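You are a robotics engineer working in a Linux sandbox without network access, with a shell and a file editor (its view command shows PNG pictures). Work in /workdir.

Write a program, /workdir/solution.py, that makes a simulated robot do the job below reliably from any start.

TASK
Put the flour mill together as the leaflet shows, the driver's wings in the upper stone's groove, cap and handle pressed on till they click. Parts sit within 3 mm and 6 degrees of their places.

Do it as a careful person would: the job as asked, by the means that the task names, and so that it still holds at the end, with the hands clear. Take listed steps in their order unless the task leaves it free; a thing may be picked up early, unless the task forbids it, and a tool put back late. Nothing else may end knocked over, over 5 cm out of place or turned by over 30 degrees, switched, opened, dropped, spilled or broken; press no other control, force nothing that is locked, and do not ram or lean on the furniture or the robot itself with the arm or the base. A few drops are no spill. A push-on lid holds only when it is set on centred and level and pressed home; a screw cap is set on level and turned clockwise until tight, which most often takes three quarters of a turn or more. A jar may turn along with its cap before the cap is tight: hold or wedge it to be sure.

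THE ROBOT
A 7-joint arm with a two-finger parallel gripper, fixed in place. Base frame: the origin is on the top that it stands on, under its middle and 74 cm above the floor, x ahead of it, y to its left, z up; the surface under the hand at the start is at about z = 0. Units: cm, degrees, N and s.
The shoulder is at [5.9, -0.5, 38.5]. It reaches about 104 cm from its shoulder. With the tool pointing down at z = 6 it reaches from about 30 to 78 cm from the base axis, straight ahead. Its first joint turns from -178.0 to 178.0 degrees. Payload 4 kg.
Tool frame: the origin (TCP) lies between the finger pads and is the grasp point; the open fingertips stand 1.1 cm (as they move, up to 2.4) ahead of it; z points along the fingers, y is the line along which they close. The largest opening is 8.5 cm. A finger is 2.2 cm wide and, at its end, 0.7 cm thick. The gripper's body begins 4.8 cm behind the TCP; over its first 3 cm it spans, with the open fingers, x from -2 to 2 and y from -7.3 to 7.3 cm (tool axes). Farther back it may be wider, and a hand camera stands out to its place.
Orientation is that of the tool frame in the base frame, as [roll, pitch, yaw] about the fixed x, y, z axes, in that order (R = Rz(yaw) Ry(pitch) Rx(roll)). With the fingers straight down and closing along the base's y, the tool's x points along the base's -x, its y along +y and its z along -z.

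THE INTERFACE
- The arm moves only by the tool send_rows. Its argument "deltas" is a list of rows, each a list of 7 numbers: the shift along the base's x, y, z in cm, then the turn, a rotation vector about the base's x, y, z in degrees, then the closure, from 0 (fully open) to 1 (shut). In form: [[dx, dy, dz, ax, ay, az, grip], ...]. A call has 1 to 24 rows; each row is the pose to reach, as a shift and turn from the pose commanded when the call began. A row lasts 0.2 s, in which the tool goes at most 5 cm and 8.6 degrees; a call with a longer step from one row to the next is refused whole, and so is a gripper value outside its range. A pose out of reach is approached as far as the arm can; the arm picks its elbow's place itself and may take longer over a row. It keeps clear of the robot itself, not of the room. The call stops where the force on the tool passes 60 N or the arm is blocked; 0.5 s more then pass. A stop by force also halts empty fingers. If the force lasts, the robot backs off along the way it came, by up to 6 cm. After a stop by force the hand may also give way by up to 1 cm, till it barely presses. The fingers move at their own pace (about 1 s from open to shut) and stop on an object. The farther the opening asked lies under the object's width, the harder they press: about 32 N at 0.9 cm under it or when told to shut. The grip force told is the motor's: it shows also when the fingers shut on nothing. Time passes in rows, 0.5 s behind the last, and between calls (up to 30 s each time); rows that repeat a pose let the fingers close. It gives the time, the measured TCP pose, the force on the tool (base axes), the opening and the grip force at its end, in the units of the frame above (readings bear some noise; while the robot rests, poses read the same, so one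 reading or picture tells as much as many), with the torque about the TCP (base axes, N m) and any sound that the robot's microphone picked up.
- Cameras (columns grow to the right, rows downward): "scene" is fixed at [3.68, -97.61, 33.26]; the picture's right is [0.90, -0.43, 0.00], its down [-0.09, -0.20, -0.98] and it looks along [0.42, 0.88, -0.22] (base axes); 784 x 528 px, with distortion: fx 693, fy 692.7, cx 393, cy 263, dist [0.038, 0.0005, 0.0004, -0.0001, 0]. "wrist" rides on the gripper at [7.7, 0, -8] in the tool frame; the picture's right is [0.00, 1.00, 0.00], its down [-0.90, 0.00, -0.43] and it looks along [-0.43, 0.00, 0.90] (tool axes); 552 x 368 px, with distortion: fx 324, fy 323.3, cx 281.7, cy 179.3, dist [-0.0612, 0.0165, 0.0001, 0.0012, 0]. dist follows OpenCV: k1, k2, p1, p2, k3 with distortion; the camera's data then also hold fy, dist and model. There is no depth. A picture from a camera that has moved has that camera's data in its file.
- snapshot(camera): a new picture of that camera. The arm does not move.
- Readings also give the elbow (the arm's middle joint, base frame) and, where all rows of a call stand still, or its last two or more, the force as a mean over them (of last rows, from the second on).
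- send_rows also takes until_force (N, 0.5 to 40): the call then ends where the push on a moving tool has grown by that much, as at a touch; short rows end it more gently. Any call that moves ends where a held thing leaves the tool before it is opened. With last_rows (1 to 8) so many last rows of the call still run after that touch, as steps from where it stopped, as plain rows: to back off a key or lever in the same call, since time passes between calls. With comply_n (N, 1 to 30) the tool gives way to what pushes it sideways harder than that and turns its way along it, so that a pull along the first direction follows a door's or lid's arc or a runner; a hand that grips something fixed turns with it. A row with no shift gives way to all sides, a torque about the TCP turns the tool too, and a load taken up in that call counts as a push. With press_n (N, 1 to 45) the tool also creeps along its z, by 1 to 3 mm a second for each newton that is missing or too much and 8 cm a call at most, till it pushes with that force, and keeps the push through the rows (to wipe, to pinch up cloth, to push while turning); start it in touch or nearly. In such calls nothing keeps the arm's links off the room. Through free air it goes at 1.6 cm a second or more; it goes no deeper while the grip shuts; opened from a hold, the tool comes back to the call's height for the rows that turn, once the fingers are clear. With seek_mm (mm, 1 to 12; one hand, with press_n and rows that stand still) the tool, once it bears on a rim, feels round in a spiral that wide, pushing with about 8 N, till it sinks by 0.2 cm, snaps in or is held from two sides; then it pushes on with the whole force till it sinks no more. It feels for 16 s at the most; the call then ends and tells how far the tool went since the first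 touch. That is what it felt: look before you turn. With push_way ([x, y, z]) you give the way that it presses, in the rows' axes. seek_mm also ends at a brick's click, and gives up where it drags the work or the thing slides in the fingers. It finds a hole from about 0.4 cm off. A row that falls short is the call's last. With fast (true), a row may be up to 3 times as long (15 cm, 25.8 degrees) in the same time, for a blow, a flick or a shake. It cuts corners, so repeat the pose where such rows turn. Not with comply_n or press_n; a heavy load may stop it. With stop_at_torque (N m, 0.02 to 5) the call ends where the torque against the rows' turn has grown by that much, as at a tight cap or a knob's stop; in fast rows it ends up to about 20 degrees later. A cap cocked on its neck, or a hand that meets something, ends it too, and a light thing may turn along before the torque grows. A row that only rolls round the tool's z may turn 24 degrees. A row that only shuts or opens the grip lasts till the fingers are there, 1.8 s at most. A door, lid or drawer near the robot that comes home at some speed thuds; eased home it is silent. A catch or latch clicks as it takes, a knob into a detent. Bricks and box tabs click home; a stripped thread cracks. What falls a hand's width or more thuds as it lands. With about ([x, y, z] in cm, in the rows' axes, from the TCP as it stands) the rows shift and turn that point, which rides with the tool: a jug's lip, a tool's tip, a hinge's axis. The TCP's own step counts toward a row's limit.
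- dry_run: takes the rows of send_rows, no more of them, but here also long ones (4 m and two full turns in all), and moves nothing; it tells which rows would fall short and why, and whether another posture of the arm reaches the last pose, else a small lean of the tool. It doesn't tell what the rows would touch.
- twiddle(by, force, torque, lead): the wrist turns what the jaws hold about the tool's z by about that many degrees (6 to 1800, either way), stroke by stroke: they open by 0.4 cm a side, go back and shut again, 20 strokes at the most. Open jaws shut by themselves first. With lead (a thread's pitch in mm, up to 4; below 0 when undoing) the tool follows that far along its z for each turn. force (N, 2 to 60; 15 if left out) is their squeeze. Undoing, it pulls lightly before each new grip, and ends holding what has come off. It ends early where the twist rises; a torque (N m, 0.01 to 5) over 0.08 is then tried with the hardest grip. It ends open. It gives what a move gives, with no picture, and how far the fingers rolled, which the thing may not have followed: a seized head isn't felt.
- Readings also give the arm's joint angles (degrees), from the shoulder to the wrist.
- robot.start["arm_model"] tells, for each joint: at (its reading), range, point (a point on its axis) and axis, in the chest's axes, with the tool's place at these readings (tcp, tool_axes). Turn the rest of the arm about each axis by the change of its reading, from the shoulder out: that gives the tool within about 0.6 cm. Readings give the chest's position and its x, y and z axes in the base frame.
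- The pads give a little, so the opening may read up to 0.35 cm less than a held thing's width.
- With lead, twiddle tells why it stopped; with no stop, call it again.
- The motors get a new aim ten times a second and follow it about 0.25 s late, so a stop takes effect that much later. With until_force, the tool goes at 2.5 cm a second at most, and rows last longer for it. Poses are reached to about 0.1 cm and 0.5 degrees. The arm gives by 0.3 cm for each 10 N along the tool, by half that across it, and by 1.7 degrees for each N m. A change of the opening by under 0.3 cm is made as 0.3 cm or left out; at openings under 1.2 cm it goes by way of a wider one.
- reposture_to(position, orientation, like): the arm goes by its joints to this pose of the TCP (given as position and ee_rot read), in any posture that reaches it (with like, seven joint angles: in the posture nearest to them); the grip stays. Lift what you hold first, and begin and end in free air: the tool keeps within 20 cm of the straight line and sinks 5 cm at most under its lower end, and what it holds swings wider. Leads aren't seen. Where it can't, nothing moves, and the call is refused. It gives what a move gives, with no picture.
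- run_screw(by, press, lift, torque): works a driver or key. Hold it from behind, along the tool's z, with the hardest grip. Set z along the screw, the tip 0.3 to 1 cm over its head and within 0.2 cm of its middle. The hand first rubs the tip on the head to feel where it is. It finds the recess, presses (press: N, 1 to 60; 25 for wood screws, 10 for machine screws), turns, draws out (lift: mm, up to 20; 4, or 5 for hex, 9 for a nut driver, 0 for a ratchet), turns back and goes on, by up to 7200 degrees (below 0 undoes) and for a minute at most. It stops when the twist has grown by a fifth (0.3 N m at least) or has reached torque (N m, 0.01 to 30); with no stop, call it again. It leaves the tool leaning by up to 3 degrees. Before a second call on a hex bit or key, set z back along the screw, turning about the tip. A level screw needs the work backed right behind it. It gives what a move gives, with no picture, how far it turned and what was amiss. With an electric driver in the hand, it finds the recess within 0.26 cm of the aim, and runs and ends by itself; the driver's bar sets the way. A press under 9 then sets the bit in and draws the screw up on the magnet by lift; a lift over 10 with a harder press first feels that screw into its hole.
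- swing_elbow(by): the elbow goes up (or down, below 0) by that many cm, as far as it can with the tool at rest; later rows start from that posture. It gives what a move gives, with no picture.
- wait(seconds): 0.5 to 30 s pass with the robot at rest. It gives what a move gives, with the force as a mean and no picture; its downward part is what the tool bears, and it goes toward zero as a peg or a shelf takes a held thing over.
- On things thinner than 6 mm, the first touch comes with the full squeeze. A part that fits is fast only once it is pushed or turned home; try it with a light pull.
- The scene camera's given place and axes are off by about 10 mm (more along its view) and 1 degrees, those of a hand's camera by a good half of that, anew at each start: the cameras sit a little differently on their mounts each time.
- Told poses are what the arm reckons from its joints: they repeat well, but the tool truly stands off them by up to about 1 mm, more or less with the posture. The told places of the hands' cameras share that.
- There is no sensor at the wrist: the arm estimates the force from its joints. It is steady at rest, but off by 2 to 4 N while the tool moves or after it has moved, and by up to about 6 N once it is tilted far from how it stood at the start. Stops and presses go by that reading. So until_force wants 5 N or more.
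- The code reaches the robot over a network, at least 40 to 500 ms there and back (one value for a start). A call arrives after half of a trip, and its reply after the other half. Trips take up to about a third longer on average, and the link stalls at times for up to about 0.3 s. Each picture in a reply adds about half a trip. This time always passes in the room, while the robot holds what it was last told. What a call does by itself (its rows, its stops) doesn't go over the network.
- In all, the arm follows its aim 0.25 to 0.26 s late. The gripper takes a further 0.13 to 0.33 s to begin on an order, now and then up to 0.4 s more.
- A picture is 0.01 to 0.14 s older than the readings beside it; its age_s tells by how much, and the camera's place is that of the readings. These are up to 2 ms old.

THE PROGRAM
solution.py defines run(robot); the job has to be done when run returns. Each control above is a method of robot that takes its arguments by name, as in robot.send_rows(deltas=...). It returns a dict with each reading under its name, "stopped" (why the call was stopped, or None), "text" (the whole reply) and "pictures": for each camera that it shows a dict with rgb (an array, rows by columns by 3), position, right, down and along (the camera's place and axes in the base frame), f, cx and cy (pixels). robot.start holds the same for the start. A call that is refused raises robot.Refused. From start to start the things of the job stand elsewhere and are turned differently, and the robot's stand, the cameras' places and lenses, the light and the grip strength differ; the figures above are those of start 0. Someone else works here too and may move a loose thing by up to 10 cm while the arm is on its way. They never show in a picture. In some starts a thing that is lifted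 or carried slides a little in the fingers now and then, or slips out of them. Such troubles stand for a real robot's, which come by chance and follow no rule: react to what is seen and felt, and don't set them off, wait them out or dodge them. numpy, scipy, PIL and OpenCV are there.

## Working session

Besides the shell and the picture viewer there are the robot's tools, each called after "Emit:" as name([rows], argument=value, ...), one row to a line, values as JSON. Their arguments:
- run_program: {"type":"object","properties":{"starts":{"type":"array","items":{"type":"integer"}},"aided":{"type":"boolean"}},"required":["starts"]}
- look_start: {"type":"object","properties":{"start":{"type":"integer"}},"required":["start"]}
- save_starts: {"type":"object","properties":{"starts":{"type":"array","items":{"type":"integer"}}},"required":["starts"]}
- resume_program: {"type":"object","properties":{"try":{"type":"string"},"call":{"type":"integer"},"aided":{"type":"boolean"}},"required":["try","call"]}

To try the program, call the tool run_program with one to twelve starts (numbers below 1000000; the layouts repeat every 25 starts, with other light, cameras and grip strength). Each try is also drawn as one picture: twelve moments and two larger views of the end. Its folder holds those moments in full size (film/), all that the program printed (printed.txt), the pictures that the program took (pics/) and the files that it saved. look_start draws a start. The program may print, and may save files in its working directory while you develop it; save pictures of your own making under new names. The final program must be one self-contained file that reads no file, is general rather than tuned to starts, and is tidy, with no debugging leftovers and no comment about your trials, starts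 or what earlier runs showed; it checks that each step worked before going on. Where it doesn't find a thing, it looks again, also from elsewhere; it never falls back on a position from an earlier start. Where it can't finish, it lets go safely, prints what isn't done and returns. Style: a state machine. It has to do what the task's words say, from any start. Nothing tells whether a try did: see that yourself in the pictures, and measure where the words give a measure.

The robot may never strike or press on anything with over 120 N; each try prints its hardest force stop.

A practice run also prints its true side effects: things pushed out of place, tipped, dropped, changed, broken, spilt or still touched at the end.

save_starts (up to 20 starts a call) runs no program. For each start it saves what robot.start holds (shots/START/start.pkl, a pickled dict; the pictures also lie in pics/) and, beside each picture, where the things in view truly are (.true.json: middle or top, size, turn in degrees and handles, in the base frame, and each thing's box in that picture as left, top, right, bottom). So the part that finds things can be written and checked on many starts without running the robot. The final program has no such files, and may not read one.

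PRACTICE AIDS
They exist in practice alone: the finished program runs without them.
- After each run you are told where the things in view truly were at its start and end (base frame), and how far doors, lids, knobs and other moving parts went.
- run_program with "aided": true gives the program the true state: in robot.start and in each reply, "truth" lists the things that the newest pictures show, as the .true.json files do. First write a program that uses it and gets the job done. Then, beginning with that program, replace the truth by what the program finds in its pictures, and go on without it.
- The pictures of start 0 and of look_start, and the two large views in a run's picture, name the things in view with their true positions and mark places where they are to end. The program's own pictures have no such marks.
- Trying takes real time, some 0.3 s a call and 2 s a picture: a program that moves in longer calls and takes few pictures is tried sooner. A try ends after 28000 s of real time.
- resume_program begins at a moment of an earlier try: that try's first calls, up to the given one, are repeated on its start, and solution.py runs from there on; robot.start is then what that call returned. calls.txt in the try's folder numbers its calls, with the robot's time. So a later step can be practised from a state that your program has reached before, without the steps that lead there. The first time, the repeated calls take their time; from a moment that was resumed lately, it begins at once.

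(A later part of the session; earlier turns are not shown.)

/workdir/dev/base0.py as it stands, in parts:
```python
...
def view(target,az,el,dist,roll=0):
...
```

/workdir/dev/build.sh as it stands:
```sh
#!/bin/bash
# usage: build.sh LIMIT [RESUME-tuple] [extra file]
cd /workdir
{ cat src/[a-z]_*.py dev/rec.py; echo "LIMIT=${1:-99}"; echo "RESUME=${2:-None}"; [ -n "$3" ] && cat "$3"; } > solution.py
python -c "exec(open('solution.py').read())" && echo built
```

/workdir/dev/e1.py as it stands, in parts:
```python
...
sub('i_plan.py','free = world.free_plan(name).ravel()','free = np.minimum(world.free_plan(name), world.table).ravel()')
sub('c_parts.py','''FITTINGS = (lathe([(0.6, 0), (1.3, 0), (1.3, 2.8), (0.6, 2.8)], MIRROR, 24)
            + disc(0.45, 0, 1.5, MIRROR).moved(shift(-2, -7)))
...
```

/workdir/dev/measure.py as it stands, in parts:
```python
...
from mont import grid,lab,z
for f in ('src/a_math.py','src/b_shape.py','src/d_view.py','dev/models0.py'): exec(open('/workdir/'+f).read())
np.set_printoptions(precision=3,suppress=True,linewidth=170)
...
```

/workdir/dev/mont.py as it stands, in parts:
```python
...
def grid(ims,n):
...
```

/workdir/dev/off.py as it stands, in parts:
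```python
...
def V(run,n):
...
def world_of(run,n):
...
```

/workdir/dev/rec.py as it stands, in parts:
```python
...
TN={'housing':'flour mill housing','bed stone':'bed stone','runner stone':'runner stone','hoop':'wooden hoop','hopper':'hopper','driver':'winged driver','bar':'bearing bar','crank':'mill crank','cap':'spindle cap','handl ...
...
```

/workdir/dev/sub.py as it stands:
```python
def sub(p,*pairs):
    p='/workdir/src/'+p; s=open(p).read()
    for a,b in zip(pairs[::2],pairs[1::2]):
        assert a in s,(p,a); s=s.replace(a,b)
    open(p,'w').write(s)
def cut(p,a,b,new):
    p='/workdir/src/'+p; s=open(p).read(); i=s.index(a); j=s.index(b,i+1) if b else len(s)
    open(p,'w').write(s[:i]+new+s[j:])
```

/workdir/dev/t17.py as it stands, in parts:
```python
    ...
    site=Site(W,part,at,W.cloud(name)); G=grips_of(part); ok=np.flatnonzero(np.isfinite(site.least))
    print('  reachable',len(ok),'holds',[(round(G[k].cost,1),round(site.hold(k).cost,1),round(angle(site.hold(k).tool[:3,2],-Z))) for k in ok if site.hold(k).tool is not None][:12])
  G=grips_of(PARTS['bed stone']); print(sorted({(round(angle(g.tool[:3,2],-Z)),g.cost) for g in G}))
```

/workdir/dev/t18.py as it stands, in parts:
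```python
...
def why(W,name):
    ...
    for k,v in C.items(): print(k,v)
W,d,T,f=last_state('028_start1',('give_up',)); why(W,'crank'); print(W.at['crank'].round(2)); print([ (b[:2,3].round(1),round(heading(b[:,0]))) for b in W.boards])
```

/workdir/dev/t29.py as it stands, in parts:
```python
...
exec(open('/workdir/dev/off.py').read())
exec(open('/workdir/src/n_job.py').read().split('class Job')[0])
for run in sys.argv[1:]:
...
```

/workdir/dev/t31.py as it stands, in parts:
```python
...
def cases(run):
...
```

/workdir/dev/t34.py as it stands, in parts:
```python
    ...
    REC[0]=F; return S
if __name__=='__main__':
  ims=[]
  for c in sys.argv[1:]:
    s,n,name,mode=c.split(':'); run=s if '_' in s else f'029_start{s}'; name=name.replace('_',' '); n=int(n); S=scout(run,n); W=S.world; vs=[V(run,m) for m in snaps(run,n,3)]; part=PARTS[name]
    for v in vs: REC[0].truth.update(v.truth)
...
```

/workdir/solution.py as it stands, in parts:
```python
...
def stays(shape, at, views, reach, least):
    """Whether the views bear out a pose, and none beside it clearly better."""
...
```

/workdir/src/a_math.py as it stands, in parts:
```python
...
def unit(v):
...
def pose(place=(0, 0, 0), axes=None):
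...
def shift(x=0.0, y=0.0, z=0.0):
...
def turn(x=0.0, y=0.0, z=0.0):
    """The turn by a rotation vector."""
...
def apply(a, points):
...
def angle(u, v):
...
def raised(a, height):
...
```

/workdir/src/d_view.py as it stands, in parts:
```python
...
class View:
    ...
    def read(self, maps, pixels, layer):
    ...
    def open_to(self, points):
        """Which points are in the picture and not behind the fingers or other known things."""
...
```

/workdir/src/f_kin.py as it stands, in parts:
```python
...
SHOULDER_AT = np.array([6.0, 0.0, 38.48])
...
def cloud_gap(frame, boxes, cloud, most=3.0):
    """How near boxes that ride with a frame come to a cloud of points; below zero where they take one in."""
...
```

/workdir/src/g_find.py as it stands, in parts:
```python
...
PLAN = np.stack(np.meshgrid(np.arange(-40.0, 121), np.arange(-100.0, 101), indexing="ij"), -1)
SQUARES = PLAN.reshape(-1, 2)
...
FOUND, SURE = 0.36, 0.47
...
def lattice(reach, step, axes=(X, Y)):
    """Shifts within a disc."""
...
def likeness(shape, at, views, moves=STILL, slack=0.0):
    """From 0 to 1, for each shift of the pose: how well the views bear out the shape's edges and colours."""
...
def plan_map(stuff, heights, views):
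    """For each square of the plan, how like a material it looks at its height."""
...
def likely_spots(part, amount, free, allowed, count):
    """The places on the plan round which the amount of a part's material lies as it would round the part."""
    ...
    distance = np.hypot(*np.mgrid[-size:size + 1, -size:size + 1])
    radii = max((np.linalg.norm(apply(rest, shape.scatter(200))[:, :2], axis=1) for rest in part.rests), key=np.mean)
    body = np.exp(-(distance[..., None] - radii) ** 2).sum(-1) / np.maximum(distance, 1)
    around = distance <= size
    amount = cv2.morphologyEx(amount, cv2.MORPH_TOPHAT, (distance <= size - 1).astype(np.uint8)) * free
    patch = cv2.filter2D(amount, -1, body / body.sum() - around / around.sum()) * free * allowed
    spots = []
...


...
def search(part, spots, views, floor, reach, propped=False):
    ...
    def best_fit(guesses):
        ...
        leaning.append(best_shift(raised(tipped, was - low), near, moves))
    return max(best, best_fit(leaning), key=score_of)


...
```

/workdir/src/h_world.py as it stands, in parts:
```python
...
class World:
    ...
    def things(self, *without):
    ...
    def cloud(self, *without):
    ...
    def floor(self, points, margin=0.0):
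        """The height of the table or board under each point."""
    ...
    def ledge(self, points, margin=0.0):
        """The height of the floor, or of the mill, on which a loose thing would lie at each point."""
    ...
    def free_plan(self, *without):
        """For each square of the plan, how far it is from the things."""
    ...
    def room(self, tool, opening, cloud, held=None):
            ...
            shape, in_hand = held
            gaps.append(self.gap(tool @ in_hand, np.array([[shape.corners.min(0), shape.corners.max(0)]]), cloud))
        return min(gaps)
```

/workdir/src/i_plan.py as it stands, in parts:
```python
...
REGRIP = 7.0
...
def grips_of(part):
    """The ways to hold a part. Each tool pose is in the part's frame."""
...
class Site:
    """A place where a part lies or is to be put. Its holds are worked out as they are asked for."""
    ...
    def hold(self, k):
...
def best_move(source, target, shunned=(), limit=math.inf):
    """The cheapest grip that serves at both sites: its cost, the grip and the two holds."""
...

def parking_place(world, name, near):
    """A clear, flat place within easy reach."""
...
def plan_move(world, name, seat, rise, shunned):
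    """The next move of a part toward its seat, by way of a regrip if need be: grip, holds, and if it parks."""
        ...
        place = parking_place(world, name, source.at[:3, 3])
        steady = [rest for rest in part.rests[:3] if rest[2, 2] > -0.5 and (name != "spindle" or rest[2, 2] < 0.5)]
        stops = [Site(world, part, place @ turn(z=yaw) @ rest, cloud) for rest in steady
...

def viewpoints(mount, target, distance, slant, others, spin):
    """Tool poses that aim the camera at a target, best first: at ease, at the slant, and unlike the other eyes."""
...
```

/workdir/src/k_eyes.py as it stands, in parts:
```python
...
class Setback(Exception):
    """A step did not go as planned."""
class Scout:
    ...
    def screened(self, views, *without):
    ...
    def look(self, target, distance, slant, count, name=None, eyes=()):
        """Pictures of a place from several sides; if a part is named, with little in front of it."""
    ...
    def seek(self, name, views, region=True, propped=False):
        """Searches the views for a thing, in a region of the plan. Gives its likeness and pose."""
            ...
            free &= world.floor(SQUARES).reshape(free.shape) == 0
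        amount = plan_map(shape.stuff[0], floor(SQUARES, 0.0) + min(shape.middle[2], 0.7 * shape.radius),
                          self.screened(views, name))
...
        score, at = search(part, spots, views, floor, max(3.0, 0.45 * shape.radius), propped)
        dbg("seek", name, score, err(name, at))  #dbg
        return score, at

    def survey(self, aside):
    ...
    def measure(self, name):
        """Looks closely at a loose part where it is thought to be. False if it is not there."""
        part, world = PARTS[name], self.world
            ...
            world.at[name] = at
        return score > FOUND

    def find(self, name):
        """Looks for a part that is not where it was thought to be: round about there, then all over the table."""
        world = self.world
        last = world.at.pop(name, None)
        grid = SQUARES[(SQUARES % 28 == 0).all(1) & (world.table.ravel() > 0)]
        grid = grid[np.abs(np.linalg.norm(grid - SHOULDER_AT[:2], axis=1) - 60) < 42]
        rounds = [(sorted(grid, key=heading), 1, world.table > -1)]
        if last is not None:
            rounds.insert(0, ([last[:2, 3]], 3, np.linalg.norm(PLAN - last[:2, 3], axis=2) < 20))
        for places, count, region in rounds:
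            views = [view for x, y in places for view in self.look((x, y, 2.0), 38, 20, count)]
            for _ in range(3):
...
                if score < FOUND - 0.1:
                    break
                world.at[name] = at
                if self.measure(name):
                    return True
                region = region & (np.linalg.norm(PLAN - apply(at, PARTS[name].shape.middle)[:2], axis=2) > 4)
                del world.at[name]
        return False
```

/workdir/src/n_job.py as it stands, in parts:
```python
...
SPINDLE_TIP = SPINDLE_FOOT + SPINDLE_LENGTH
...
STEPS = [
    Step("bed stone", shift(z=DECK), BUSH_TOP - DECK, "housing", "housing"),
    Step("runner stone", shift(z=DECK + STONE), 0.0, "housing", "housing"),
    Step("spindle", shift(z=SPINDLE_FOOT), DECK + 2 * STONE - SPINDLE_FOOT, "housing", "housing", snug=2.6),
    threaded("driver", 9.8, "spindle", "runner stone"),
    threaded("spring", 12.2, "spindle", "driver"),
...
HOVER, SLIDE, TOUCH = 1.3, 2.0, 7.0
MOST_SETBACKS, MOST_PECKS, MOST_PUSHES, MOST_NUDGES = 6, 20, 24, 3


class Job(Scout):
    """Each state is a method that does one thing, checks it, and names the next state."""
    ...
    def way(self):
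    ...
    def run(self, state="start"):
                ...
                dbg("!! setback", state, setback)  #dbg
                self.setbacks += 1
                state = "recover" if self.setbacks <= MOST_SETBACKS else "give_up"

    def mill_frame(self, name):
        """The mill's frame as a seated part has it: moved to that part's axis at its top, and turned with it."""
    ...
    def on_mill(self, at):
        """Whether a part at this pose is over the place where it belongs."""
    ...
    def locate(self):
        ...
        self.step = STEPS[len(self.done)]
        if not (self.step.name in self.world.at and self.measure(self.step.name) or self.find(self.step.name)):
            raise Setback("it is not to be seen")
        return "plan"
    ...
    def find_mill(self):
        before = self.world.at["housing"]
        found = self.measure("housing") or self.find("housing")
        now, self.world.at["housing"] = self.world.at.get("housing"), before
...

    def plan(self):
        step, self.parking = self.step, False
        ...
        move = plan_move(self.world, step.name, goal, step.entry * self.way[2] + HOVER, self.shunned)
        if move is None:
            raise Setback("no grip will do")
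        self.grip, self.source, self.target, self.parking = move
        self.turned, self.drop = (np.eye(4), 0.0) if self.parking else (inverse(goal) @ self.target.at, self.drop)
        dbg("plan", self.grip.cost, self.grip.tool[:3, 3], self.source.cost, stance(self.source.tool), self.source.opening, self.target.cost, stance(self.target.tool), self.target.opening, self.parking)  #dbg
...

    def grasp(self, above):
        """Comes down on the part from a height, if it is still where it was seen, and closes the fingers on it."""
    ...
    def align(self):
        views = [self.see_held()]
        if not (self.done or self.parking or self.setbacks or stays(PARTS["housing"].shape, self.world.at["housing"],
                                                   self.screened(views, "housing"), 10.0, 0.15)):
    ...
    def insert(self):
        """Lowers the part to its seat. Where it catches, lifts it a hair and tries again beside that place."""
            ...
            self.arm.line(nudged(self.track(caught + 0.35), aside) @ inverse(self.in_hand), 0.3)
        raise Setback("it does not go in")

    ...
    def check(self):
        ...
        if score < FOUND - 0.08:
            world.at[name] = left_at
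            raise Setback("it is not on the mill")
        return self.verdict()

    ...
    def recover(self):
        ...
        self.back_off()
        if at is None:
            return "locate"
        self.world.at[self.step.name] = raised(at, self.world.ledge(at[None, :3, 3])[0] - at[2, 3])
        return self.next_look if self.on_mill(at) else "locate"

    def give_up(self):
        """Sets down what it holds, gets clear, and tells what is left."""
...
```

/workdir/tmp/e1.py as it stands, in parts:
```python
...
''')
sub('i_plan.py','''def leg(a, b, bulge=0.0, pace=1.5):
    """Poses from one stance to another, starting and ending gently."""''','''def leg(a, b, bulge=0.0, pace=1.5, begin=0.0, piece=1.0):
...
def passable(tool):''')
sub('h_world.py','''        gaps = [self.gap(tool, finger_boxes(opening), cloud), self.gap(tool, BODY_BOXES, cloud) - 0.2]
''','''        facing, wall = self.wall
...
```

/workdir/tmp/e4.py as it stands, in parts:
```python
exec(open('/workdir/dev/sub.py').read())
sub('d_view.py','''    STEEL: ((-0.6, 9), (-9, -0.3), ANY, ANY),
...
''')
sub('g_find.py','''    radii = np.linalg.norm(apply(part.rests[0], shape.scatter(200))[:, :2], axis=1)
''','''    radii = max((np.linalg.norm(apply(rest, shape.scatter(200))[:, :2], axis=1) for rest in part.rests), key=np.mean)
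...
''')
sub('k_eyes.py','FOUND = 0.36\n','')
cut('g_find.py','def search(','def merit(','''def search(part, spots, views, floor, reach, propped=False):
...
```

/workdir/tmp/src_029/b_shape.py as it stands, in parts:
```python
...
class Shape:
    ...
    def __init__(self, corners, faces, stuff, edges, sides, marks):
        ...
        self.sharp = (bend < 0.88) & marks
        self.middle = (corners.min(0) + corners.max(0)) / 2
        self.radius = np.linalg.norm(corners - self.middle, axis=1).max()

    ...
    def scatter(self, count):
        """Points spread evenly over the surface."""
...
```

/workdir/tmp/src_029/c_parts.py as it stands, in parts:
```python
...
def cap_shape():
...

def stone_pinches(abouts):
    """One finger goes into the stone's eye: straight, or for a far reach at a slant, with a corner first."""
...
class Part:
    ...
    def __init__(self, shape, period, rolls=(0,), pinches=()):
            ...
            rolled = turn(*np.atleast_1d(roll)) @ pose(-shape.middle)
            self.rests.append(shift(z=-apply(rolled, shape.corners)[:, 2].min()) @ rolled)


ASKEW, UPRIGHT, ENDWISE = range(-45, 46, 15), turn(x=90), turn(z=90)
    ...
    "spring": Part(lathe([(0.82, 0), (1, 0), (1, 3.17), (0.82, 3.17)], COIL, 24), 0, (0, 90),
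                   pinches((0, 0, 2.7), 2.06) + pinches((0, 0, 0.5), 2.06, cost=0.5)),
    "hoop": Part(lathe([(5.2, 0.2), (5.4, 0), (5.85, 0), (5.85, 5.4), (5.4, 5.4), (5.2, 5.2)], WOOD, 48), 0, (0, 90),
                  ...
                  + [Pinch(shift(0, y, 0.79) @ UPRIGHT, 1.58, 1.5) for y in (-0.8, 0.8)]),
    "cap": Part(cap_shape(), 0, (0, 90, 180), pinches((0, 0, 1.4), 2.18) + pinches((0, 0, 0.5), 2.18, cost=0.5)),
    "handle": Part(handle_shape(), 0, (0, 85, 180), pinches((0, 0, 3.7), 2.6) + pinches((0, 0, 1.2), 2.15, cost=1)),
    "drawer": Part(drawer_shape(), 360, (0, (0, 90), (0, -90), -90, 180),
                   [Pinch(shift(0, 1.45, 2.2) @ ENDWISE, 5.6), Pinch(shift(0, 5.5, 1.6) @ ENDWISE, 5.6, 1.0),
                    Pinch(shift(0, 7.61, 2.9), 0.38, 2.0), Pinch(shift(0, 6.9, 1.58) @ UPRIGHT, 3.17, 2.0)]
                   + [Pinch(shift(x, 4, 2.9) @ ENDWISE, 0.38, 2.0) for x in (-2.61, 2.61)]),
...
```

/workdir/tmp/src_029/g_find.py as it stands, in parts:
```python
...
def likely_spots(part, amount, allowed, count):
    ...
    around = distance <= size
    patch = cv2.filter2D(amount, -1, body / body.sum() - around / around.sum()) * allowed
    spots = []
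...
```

View /workdir/tmp/m.png

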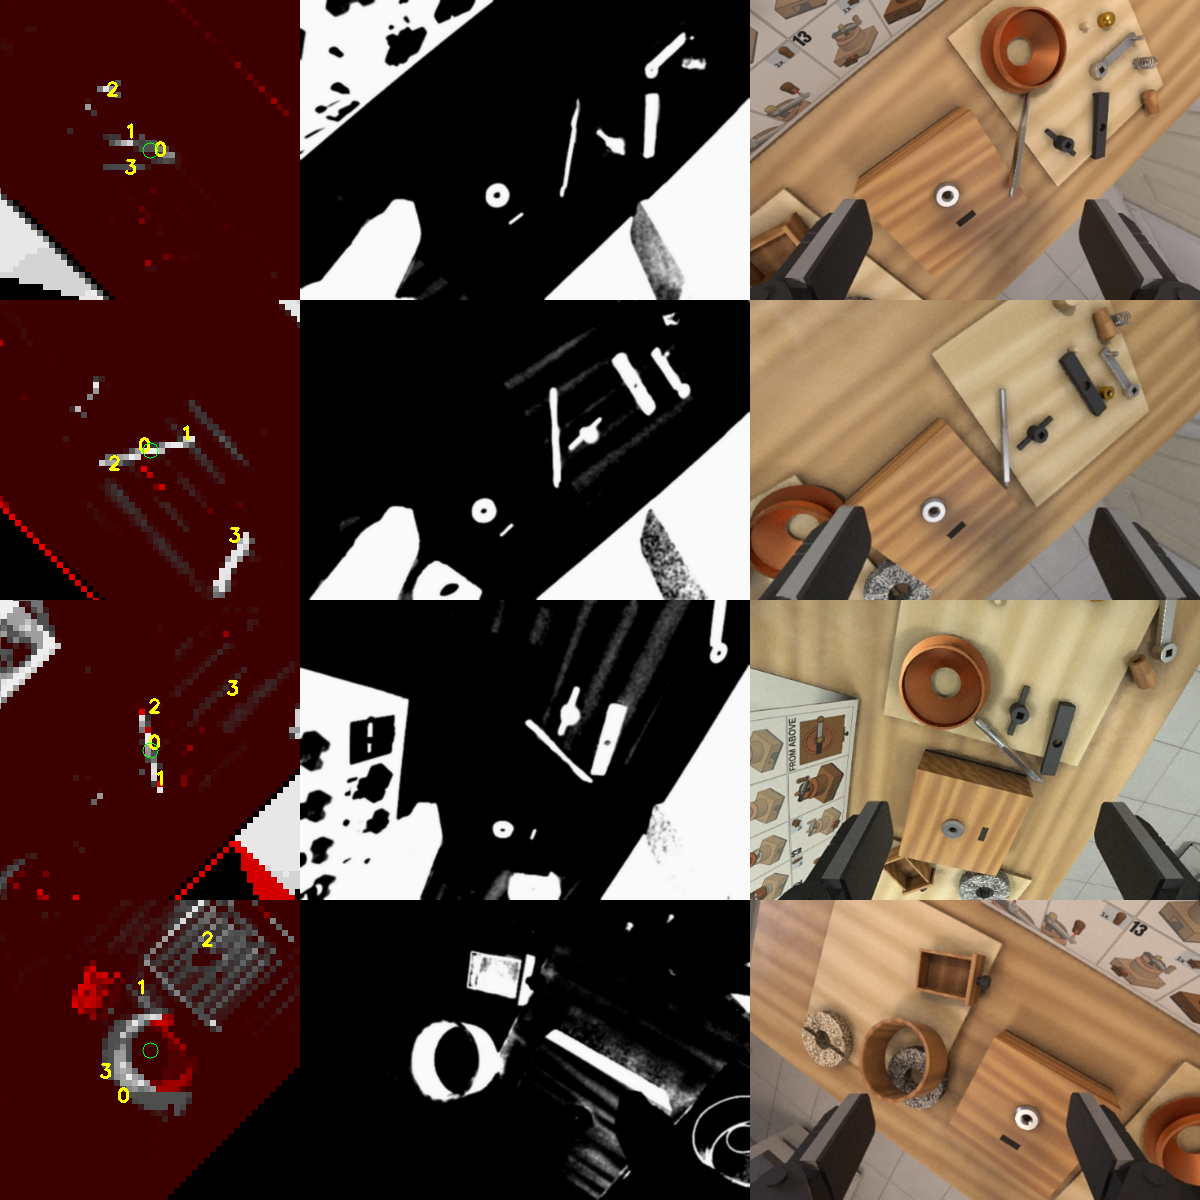

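```bash
cd /workdir && cat > tmp/e5.py <<'E'
exec(open('/workdir/dev/sub.py').read())
sub('c_parts.py','''            self.rests.append(shift(z=-apply(rolled, shape.corners)[:, 2].min()) @ rolled)
''','''            self.rests.append(shift(z=-apply(rolled, shape.corners)[:, 2].min()) @ rolled)
        self.sprawl = max((apply(rest, shape.scatter(200)) for rest in self.rests), key=lambda p: np.var(p[:, :2]))
''')
sub('g_find.py','''    radii = max((np.linalg.norm(apply(rest, shape.scatter(200))[:, :2], axis=1) for rest in part.rests), key=np.mean)
''','''    radii = np.linalg.norm(part.sprawl[:, :2], axis=1)
''','around / around.sum()) * free * allowed','around / around.sum()) * allowed')
sub('k_eyes.py','''        amount = plan_map(shape.stuff[0], floor(SQUARES, 0.0) + min(shape.middle[2], 0.7 * shape.radius),
                          self.screened(views, name))
        spots = likely_spots(part, amount, free, (world.table > 2) & region, 3 if shape.radius > 10 else 4)
''','''        amount = plan_map(shape.stuff[0], floor(SQUARES, 0.0) + part.sprawl[:, 2].max() / 2, self.screened(views, name))
        allowed = (free | propped) & (world.table > 2) & region
        spots = likely_spots(part, amount, free, allowed, 3 if shape.radius > 10 else 4)
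''')
E
python tmp/e5.py; OUT=tmp/m1.png python dev/t34.py 0:127:spindle:s 2:1074:spindle:s 6:126:spindle:s  > tmp/o1.txt 2>&1 & OUT=tmp/m2.png python dev/t34.py 8:208:hoop:s 7:342:hoop:s 2:868:bed_stone:s > tmp/o2.txt 2>&1; wait; cat tmp/o1.txt tmp/o2.txt
cat > dev/t36.py <<'E'
exec(open('/workdir/dev/t18.py').read().split("W,d,T,f=last_state")[0])
exec(open('/workdir/src/n_job.py').read().split('class Job')[0])
ST={s.name:s for s in STEPS}
def chain(W,n,most=4):
    st=ST[n]; H=W.at['housing']; goal=pose(H[:3,:3]@st.way*st.short)@H@st.seat; o=''
    for k in range(most):
        t0=time.time(); m=plan_move(W,n,goal,st.entry*st.way[2]+HOVER,[])
        if m is None: return o+f'NONE {time.time()-t0:.0f}s'
        g,s,t,p=m; o+=f'[g{g.cost:.1f} w{g.width:.2f} s{s.cost:.1f} t{t.cost:.1f} tilt {angle(s.tool[:3,2],-Z):.0f}->{angle(t.tool[:3,2],-Z):.0f} part {angle(t.at[:3,2],Z):.0f} {time.time()-t0:.0f}s] '
        if not p: break
        W.at[n]=t.at
    return o
if __name__=='__main__':
  for c in sys.argv[1:]:
    s,n,name=c.split(':'); run=s if '_' in s else f'029_start{s}'; name=name.replace('_',' '); W,d,T=world_of(run,int(n)+1); at=W.at[name]
    print(c,apply(at,PARTS[name].shape.middle).round(1),round(angle(at[:3,2],Z)),T[TN[name]]['centre'],T[TN[name]]['tilt']); 
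    if os.environ.get('WHY'): why(W,name)
    print('  ',chain(W,name),flush=True)
E
python dev/t36.py 2:653:cap 2:705:handle 2:802:drawer 2:908:bed_stone 10:301:spring
```

```text
0:127:spindle:s 0.48 10s at [61.22 -4.45  4.66] yaw -19.4 tilt 65.3 ERR [0.02 0.15 0.06] y31.6 t0
2:1074:spindle:s 0.51 4s at [63.03 -2.04  1.53] yaw 14.3 tilt 90.0 ERR [ 0.13 -0.04  0.03] y-0.7 t-1
6:126:spindle:s 0.45 11s at [48.39 14.53  1.39] yaw 100.5 tilt 99.4 ERR [-0.01  0.13  0.09] y-2.5 t2
8:208:hoop:s 0.50 5s at [73.88 -3.58  4.62] yaw -3.8 tilt 9.3 ERR [ 0.38 -0.08 -0.58] y0.0 t-6 ***
7:342:hoop:s 0.57 14s at [ 62.47 -11.06   5.33] yaw -0.6 tilt 14.9 ERR [ 0.07  0.04 -0.07] y0.0 t-3
2:868:bed_stone:s 0.67 7s at [ 49.39 -29.85   3.79] yaw -2.5 tilt 19.6 ERR [ 0.09 -0.05  0.09] y0.0 t-0
2:653:cap [78.9  8.   2.1] 178 [78.8, 7.9, 2.0] 180
   NONE 20s
2:705:handle [75.5 17.8  2.3] 84 [75.4, 17.8, 2.2] 85
   NONE 13s
2:802:drawer [ 53.6 -26.4   3.4] 92 [53.3, -26.6, 3.3] 37
   NONE 13s
2:908:bed_stone [ 50.2 -26.6   2.1] 9 [50.1, -26.6, 2.0] 9
   NONE 11s
10:301:spring [76.  12.5  1.7] 95 [75.9, 12.4, 2.0] 90
   NONE 12s
```

```bash
cd /workdir && cat > dev/t37.py <<'E'
exec(open('/workdir/dev/t36.py').read().split("if __name__=='__main__':\n  for c")[0])
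def plan_pic(W,name,size=400):
    c=W.at[name][:2,3]; im=np.zeros((size,size,3),np.uint8); f=size/44
    for b in W.boards: cv2.polylines(im,[((apply(b,[(-14,-15,0),(14,-15,0),(14,15,0),(-14,15,0)])[:,:2]-c)[:,::-1]*-f+size/2).astype(np.int32)],True,(0,120,120))
    for n in W.at:
        P=apply(W.at[n],W.shapes[n].cloud)
        for p in P: cv2.circle(im,tuple(((p[:2]-c)[::-1]*-f+size/2).astype(int)),0,(0,255,0) if n==name else (255,int(min(255,p[2]*40)),120))
    d=unit(SHOULDER_AT[:2]-c); cv2.arrowedLine(im,(30,30),tuple((np.array([30,30])-d[::-1]*25).astype(int)),(255,255,255)); cv2.putText(im,name,(60,14),0,0.5,(255,255,255)); return im
ims=[]
for c in sys.argv[1:]:
    s,n,name=c.split(':'); run=s if '_' in s else f'029_start{s}'; name=name.replace('_',' '); W,d,T=world_of(run,int(n)+1); at=W.at[name]; part=PARTS[name]
    site=Site(W,part,at,W.cloud(name)); G=grips_of(part); ok=[k for k in np.flatnonzero(np.isfinite(site.least)) if site.hold(k).tool is not None]
    print(c,'r',np.linalg.norm(at[:2,3]-SHOULDER_AT[:2]).round(),'reachable',np.isfinite(site.least).sum(),'holds',len(ok),sorted({(round(G[k].width,1),round(angle(site.hold(k).tool[:3,2],-Z)),round(G[k].cost+site.hold(k).cost)) for k in ok})[:12]); ims.append(plan_pic(W,name))
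cv2.imwrite('tmp/m.png',grid(ims,3))
E
python dev/t37.py 2:653:cap 2:705:handle 2:802:drawer 2:908:bed_stone 10:301:spring
```

```text
2:653:cap r 73.0 reachable 360 holds 38 [(2.2, 2, 3), (2.2, 2, 4), (2.2, 2, 5), (2.2, 2, 6), (2.2, 11, 4), (2.2, 11, 5), (2.2, 11, 6), (2.2, 21, 5), (2.2, 21, 6), (2.2, 21, 7)]
2:705:handle r 71.0 reachable 528 holds 0 []
2:802:drawer r 57.0 reachable 62 holds 0 []
2:908:bed_stone r 51.0 reachable 134 holds 0 []
10:301:spring r 72.0 reachable 432 holds 0 []
```

View /workdir/tmp/m.png

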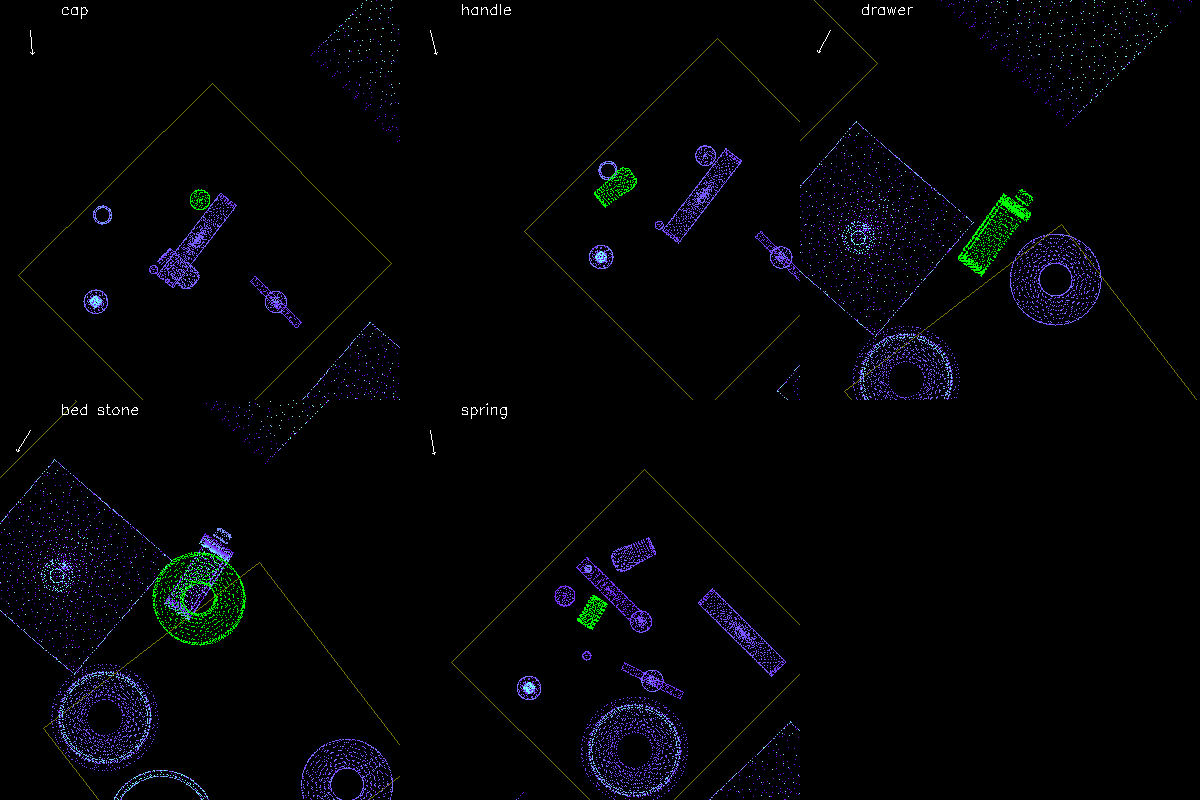

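```bash
cd /workdir && grep -h "^measure" runs/028_start*/log.txt runs/029_start{1,4,9,11}/log.txt | grep -v '\*\*\*' | grep ERR | sed 's/ stone/stone/' | awk '{if ($3>0.3) a[$2]=a[$2]" "$3} END{for(k in a) print k,a[k]}' | python -c "
import sys
for l in sys.stdin:
    w=l.split(); v=sorted(map(float,w[1:])); print(w[0],len(v),v[:4],v[len(v)//2])"
cat > tmp/e6.py <<'E'
exec(open('/workdir/dev/sub.py').read())
cut('i_plan.py','def parking_place','def viewpoints','''def parking_sites(world, name, cloud, rests):
    """Sites at a clear, flat place within easy reach: in the rests given, and in the one the part is in now."""
    part, at = PARTS[name], world.at[name]
    size = part.shape.radius + 1.5
    level = world.floor(SQUARES, size) == world.floor(SQUARES, -size)
    free = np.minimum(world.free_plan(), world.table).ravel()
    worth = (np.minimum(free, size + 8) - 0.4 * np.abs(np.linalg.norm(SQUARES - SHOULDER_AT[:2], axis=1) - 48)
             - 0.15 * np.linalg.norm(SQUARES - at[:2, 3], axis=1) - 99 * (free < size) - 99 * ~level)
    spot = SQUARES[worth.argmax()]
    place = shift(*spot, world.floor(spot[None])[0])
    present = max(part.rests, key=lambda rest: max((rest @ same)[2, :3] @ at[2, :3] for same in part.turns))
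    return [Site(world, part, place @ turn(z=yaw) @ rest, cloud)
            for rest in rests + [present] * all(rest is not present for rest in rests)
            for yaw in range(0, 360 if abs(rest[2, 2]) < 0.9 else part.period or 1, 45)]


def plan_move(world, name, seat, rise, shunned):
    """The next move of a part toward its seat, by way of regrips if need be: grip, holds, and if it parks."""
    part, cloud = PARTS[name], world.cloud(name)
    source, target = Site(world, part, world.at[name], cloud), Site(world, part, seat, cloud, rise)
    cost, *move = best_move(source, target, shunned)
    parks = False
    if cost > REGRIP + 4:
        steady = [rest for rest in part.rests[:3] if rest[2, 2] > -0.5 and (name != "spindle" or rest[2, 2] < 0.5)]
        stops = parking_sites(world, name, cloud, steady) if steady else []
        stops = [stop for stop in stops if name != "spindle" or stop.at[2, 2] < 0.5]
        onward = np.array([best_move(stop, target)[0] + REGRIP for stop in stops])
        for k in 2 * list(np.flatnonzero(np.isinf(onward))):
            for j in np.argsort(onward)[:12]:
                if onward[j] + REGRIP < onward[k]:
                    onward[k] = best_move(stops[k], stops[j], (), onward[k] - onward[j] - REGRIP)[0] + REGRIP + onward[j]
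        for k in np.argsort(onward):
            if onward[k] < cost:
                first, *option = best_move(source, stops[k], shunned, cost - onward[k])
                if option[0] is not None:
                    cost, move, parks = first + onward[k], option, True
    return None if math.isinf(cost) else (*move, parks)


def plan_aside(world, name):
    """A move that takes a part out of the way, in the form that plan_move gives."""
    cloud = world.cloud(name)
    source = Site(world, PARTS[name], world.at[name], cloud)
    cost, *move = min((best_move(source, stop) for stop in parking_sites(world, name, cloud, [])), key=score_of)
    return None if math.isinf(cost) else (*move, True)


''')
sub('i_plan.py','stops = parking_sites(world, name, cloud, steady) if steady else []\n        stops = [stop for stop in stops if name != "spindle" or stop.at[2, 2] < 0.5]',
 'stops = [stop for stop in parking_sites(world, name, cloud, steady) if name != "spindle" or stop.at[2, 2] < 0.5]',
 ' and (name != "spindle" or rest[2, 2] < 0.5)]',']')
sub('c_parts.py','''pinches((0, 0, 0.5), 2.06, cost=0.5)),''','''pinches((0, 0, 0.5), 2.06, cost=0.5) + end_to_end(3.17)),''',
'''    "cap": Part(cap_shape(), 0, (0, 90, 180), pinches((0, 0, 1.4), 2.18) + pinches((0, 0, 0.5), 2.18, cost=0.5)),
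    "handle": Part(handle_shape(), 0, (0, 85, 180), pinches((0, 0, 3.7), 2.6) + pinches((0, 0, 1.2), 2.15, cost=1)),
''','''    "cap": Part(cap_shape(), 0, (0, 90, 180),
                pinches((0, 0, 1.4), 2.18) + pinches((0, 0, 0.5), 2.18, cost=0.5) + end_to_end(2.0)),
    "handle": Part(handle_shape(), 0, (0, 85, 180),
                   pinches((0, 0, 3.7), 2.6) + pinches((0, 0, 1.2), 2.15, cost=1) + end_to_end(4.6)),
''','''def stone_pinches''','''def end_to_end(length):
    return [Pinch(shift(z=length / 2) @ turn(x=90), length, 2.5, (0,), ((0.8, 0.0), (0.45, 1.0)))]


def stone_pinches''')
cut('k_eyes.py','    def find(self, name):',None,'''    def find(self, name):
        """Looks for a part that is not where it was thought to be: round about there, then all over the table."""
        world = self.world
        last, best = world.at.pop(name, None), (FOUND, None)
        grid = SQUARES[(SQUARES % 28 == 0).all(1) & (world.table.ravel() > 0)]
        grid = grid[np.abs(np.linalg.norm(grid - SHOULDER_AT[:2], axis=1) - 60) < 42]
        rounds = [(sorted(grid, key=heading), 1, world.table > -1)]
        if last is not None:
            rounds.insert(0, ([last[:2, 3]], 3, np.linalg.norm(PLAN - last[:2, 3], axis=2) < 20))
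        world.unseen_below = 0.0 if name != "housing" else SPINDLE_TIP + 3
        for places, count, region in rounds:
            views = [view for x, y in places for view in self.look((x, y, 2.0), 38, 20, count)]
            for _ in range(3):
                score, at = self.seek(name, views, region, name != "housing")
                if score < FOUND - 0.1:
                    break
                world.at[name] = at
                best = max(best, (self.measure(name), world.at.pop(name)), key=score_of)
                if best[0] > SURE - 0.04:
                    break
                region = region & (np.linalg.norm(PLAN - apply(at, PARTS[name].shape.middle)[:2], axis=2) > 4)
            if best[0] > SURE - 0.04:
                break
        if best[1] is not None:
            world.at[name] = best[1]
        return best[1] is not None
''')
sub('k_eyes.py','''        world.unseen_below = 0.0 if name != "housing" else SPINDLE_TIP + 3
''','','''thought to be. False if it is not there."""''','''thought to be. Gives how well it matches there."""''','        return score > FOUND\n','        return score\n')
sub('n_job.py','''        if not (self.step.name in self.world.at and self.measure(self.step.name) or self.find(self.step.name)):
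''','''        name, enough = self.step.name, SURE - 0.04 if self.setbacks > 1 else FOUND
        if not (name in self.world.at and self.measure(name) > enough or self.find(name)):
''','self.measure("housing") or','self.measure("housing") > FOUND or',
'''        if move is None:
            raise Setback("no grip will do")
        self.grip, self.source, self.target, self.parking = move
''','''        if move is None:
            return "make_room"
        self.grip, self.source, self.target, self.parking = move
''','''    def grasp(self, above):''','''    def make_room(self):
        """Where no grip will do, looks at the loose parts next to the wanted one, and sets one of them aside."""
        world, wanted = self.world, self.step.name
        self.count_setback()

        def distance(step):
            shape = PARTS[step.name].shape
            return cloud_gap(world.at[step.name], shape.bounds, apply(world.at[wanted], PARTS[wanted].shape.cloud), 9)

        loose = [step for step in STEPS if step.name in world.at and step.name not in (wanted, "spindle", *self.done)]
        for step in sorted((step for step in loose if distance(step) < 4), key=distance):
            before = distance(step)
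            if self.measure(step.name) < FOUND:
                del world.at[step.name]
            if step.name not in world.at or distance(step) > before + 0.5:
                return "plan"
            move = plan_aside(world, step.name)
            if move:
                self.grip, self.source, self.target, self.parking = move
                self.step, self.turned, self.drop = step, np.eye(4), 0.0
                return "pick"
        return "locate"

    def grasp(self, above):''',
'''    def mill_frame(''','''    def count_setback(self):
        """Notes a setback that the state itself has an answer to."""
        self.setbacks += 1
        if self.setbacks > MOST_SETBACKS:
            raise Setback("it has been tried too often")

    def mill_frame(''',
'''            self.setbacks += 1
            if self.setbacks > MOST_SETBACKS:
                return "give_up"
''','''            self.count_setback()
''','''        self.setbacks += 1
        return "carry"''','''        self.count_setback()
        return "carry"''',
'''        raise Setback("it does not go in")''','''        if caught < min(SLIDE, self.entry - 1.0):
            return "release"
        raise Setback("it does not go in")''',
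'''        if at is None:
            return "locate"
        self.world.at[self.step.name] = raised(at, self.world.ledge(at[None, :3, 3])[0] - at[2, 3])
        return self.next_look if self.on_mill(at) else "locate"
''','''        if at is None:
            at = self.world.at.get(self.step.name)
        else:
            self.world.at[self.step.name] = raised(at, self.world.ledge(at[None, :3, 3])[0] - at[2, 3])
        return "check" if at is not None and self.on_mill(at) and self.step.name not in self.done else "locate"
''',
'''            world.at[name] = left_at
            raise Setback("it is not on the mill")
''','''            self.count_setback()
            world.at[name] = left_at
            if not self.find(name):
                raise Setback("it is not on the mill")
            return "plan"
''',
'MOST_NUDGES = 6, 20, 24, 3','MOST_NUDGES = 10, 24, 24, 3')
sub('b_shape.py','''        self.middle = (corners.min(0) + corners.max(0)) / 2
''','''        self.bounds = np.array([[corners.min(0), corners.max(0)]])
        self.middle = self.bounds[0].mean(0)
''')
sub('h_world.py','np.array([[shape.corners.min(0), shape.corners.max(0)]])','shape.bounds')
E
python tmp/e6.py; python dev/t36.py 2:653:cap 2:705:handle 10:301:spring
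```

```text
spindle 13 [0.37, 0.4, 0.4, 0.4] 0.42
cap 13 [0.67, 0.71, 0.73, 0.73] 0.75
driver 13 [0.6, 0.62, 0.64, 0.65] 0.66
hopper 9 [0.61, 0.61, 0.62, 0.62] 0.62
bedstone 16 [0.58, 0.58, 0.59, 0.6] 0.62
runnerstone 36 [0.39, 0.39, 0.4, 0.41] 0.52
drawer 7 [0.55, 0.55, 0.56, 0.56] 0.56
crank 14 [0.48, 0.51, 0.51, 0.52] 0.54
hoop 9 [0.53, 0.54, 0.55, 0.59] 0.6
spring 11 [0.48, 0.53, 0.54, 0.55] 0.56
handle 11 [0.62, 0.62, 0.62, 0.64] 0.65
housing 2 [0.47, 0.55] 0.55
bar 9 [0.61, 0.63, 0.64, 0.64] 0.65
2:653:cap [78.9  8.   2.1] 178 [78.8, 7.9, 2.0] 180
   [g1.7 w2.18 s2.1 t0.0 tilt 2->0 part 180 36s] [g3.7 w2.18 s2.5 t4.0 tilt 50->40 part 90 32s] [g3.2 w2.18 s0.9 t3.1 tilt 20->70 part 0 2s] 
2:705:handle [75.5 17.8  2.3] 84 [75.4, 17.8, 2.2] 85
   [g3.5 w4.60 s1.3 t0.2 tilt 6->5 part 85 14s] [g2.0 w2.60 s0.6 t3.1 tilt 15->70 part 0 3s] 
10:301:spring [76.  12.5  1.7] 95 [75.9, 12.4, 2.0] 90
   NONE 13s
```

```bash
cd /workdir && for f in runs/02[0-9]*/log.txt; do awk -v F=$f '/^== /{st=$0} /it has moved/{print F, st} /^== put_back/{print F,$0}' $f; done | uniq -c; grep -h "^check" runs/028_start*/log.txt runs/029_start{1,4,9,11}/log.txt | wc -l;  for f in runs/028_start*/log.txt runs/029_start{1,4,9,11}/log.txt; do awk '/^== check/{p=$3} /^check/{print p,$2}' $f; done | python -c "
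import sys,collections
d=collections.defaultdict(list)
for l in sys.stdin: a,b=l.split(); d[a].append(float(b))
for k,v in d.items(): print(k,sorted(v)[:5],sorted(v)[len(v)//2])"
```

```text
      1 runs/028_start12/log.txt == pick runner stone
      1 runs/028_start2/log.txt == pick crank
      1 runs/029_start0/log.txt == plan driver
      2 runs/029_start1/log.txt == pick crank
      2 runs/029_start2/log.txt == plan crank
      3 runs/029_start3/log.txt == put_back bed stone
      1 runs/029_start8/log.txt == plan spring
      2 runs/029_start9/log.txt == put_back spindle
117
bed [0.56, 0.59, 0.6, 0.61, 0.61] 0.63
runner [0.5, 0.5, 0.51, 0.52, 0.52] 0.55
spindle [0.35, 0.35, 0.35, 0.35, 0.36] 0.37
driver [0.35, 0.36, 0.36, 0.36, 0.36] 0.38
spring [0.4, 0.41, 0.43, 0.43, 0.43] 0.43
hoop [0.4, 0.41, 0.41, 0.42, 0.43] 0.43
hopper [0.55, 0.58, 0.59, 0.6, 0.61] 0.61
bar [0.57, 0.58, 0.59, 0.59, 0.59] 0.59
crank [0.46, 0.47, 0.48, 0.49, 0.49] 0.49
cap [0.2, 0.22, 0.57, 0.59, 0.6] 0.6
handle [0.55, 0.57, 0.58, 0.58, 0.59] 0.58
drawer [0.42, 0.43, 0.43, 0.44, 0.44] 0.44
```

```bash
cd /workdir && cat > tmp/e7.py <<'E'
exec(open('/workdir/dev/sub.py').read())
sub('n_job.py','''            world.at[name] = left_at
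            if not self.find(name):
                raise Setback("it is not on the mill")
''','''            world.at[name] = left_at
            if not self.find(name):
                world.at[name] = left_at
                raise Setback("it is not to be seen")
''')
sub('g_find.py','''    return max(best, best_fit(leaning), key=score_of)''','''    other = best_fit(leaning)
    return other if other[0] > best[0] + 0.03 else best''')
E
python tmp/e7.py; cat > dev/t38.py <<'E'
exec(open('/workdir/dev/t31.py').read().split("if __name__")[0])
for run in sys.argv[1:]:
    out=[]
    for name,n in cases(run):
        v=V(run,n); W,d,T=world_of(run,n); on=('housing',*d['done']); v.screens=[v.hand,(PARTS[name].shape,v.tool@d['in_hand'])]+W.things(name,'housing'); sh=PARTS['housing'].shape; at=W.at['housing']
        moves=np.r_[lattice(0.25,0.2),lattice(10,0.4)]; sc=likeness(sh,at,[v],moves); a=sc[np.linalg.norm(moves,axis=1)<0.3].max()
        f=[likeness(sh,shift(*m)@at,[v],lattice(0.25,0.2)).max() for m in ((4,0),(0,4),(-4,0),(0,-4))]
        out.append(f"{name[:4]} {a:.2f}/{sc.max():.2f}/{max(f):.2f} v{v.open_to(apply(at,sh.specks)).mean():.1f}")
    print(run,' | '.join(out))
E
python dev/t38.py 028_start{0,2,5} 029_start{4,11}
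```

```text
028_start0 bed  0.32/0.32/0.12 v0.4 | runn 0.34/0.34/0.13 v0.4 | spin 0.39/0.39/0.08 v0.6 | driv 0.14/0.14/0.08 v0.1 | spri 0.00/0.00/0.03 v0.0 | hoop 0.26/0.26/0.06 v0.2 | hopp 0.17/0.17/0.09 v0.2 | bar 0.31/0.31/0.09 v0.3 | cran 0.28/0.28/0.07 v0.3 | cap 0.17/0.17/0.14 v0.2 | hand 0.00/0.00/0.00 v0.0 | draw 0.00/0.00/0.08 v0.0
028_start2 bed  0.32/0.32/0.07 v0.4 | runn 0.26/0.26/0.09 v0.4 | spin 0.38/0.38/0.08 v0.6 | driv 0.28/0.28/0.05 v0.3 | spri 0.14/0.14/0.03 v0.1 | hoop 0.07/0.07/0.02 v0.0 | hopp 0.36/0.36/0.07 v0.4 | bar 0.26/0.26/0.11 v0.4 | cran 0.30/0.30/0.06 v0.3 | cap 0.22/0.22/0.07 v0.3 | cap 0.00/0.00/0.00 v0.0 | hand 0.00/0.00/0.00 v0.0 | draw 0.00/0.00/0.05 v0.0
028_start5 bed  0.23/0.24/0.09 v0.3 | runn 0.16/0.16/0.04 v0.2 | spin 0.20/0.20/0.05 v0.3 | driv 0.24/0.24/0.06 v0.3 | spri 0.25/0.25/0.05 v0.2 | hoop 0.08/0.08/0.02 v0.1 | hopp 0.15/0.15/0.05 v0.1 | bar 0.27/0.27/0.06 v0.3 | cran 0.25/0.25/0.08 v0.3 | cap 0.23/0.23/0.07 v0.2 | hand 0.00/0.00/0.00 v0.0 | draw 0.00/0.00/0.08 v0.0
029_start4 bed  0.36/0.36/0.07 v0.3 | runn 0.00/0.00/0.01 v0.0 | runn 0.36/0.36/0.07 v0.5 | spin 0.31/0.31/0.09 v0.4 | driv 0.29/0.29/0.06 v0.3 | spri 0.14/0.14/0.05 v0.2 | hoop 0.07/0.08/0.01 v0.1 | hopp 0.13/0.13/0.08 v0.1 | bar 0.30/0.30/0.06 v0.3 | cran 0.28/0.28/0.07 v0.3 | cap 0.00/0.00/0.00 v0.0 | cap 0.00/0.00/0.00 v0.0 | hand 0.00/0.00/0.00 v0.0 | draw 0.00/0.00/0.13 v0.1
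029_start11 bed  0.26/0.26/0.07 v0.4 | runn 0.25/0.25/0.04 v0.2 | spin 0.39/0.39/0.08 v0.6 | driv 0.29/0.29/0.14 v0.5 | spri 0.35/0.35/0.08 v0.6 | hoop 0.22/0.22/0.06 v0.2 | hopp 0.24/0.24/0.08 v0.3 | bar 0.25/0.25/0.09 v0.3 | cran 0.28/0.28/0.07 v0.3 | cap 0.24/0.24/0.15 v0.3 | cap 0.00/0.00/0.00 v0.0 | hand 0.00/0.00/0.00 v0.0 | hand 0.00/0.00/0.00 v0.0 | draw 0.00/0.00/0.06 v0.0
```

```bash
cd /workdir && cat > tmp/e8.py <<'E'
exec(open('/workdir/dev/sub.py').read())
cut('n_job.py','        if not (self.done or self.parking or self.setbacks or stays','        for _ in range(3):','''        if not (self.parking or self.setbacks) and self.mill_has_moved(views[0]):
            return "put_back"
''')
sub('n_job.py','''    def plan(self):''','''    def mill_has_moved(self, view):
        """Whether a picture that should show the housing fairly well shows it gone from its place."""
        shape, at, views = PARTS["housing"].shape, self.world.at["housing"], self.screened([view], "housing")
        return view.open_to(apply(at, shape.specks)).mean() > 0.22 and not stays(shape, at, views, 10.0, 0.14)

    def plan(self):''')
E
python tmp/e8.py; dev/build.sh 99; python -m pyflakes solution.py 2>/dev/null | head
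```

```text
built
```

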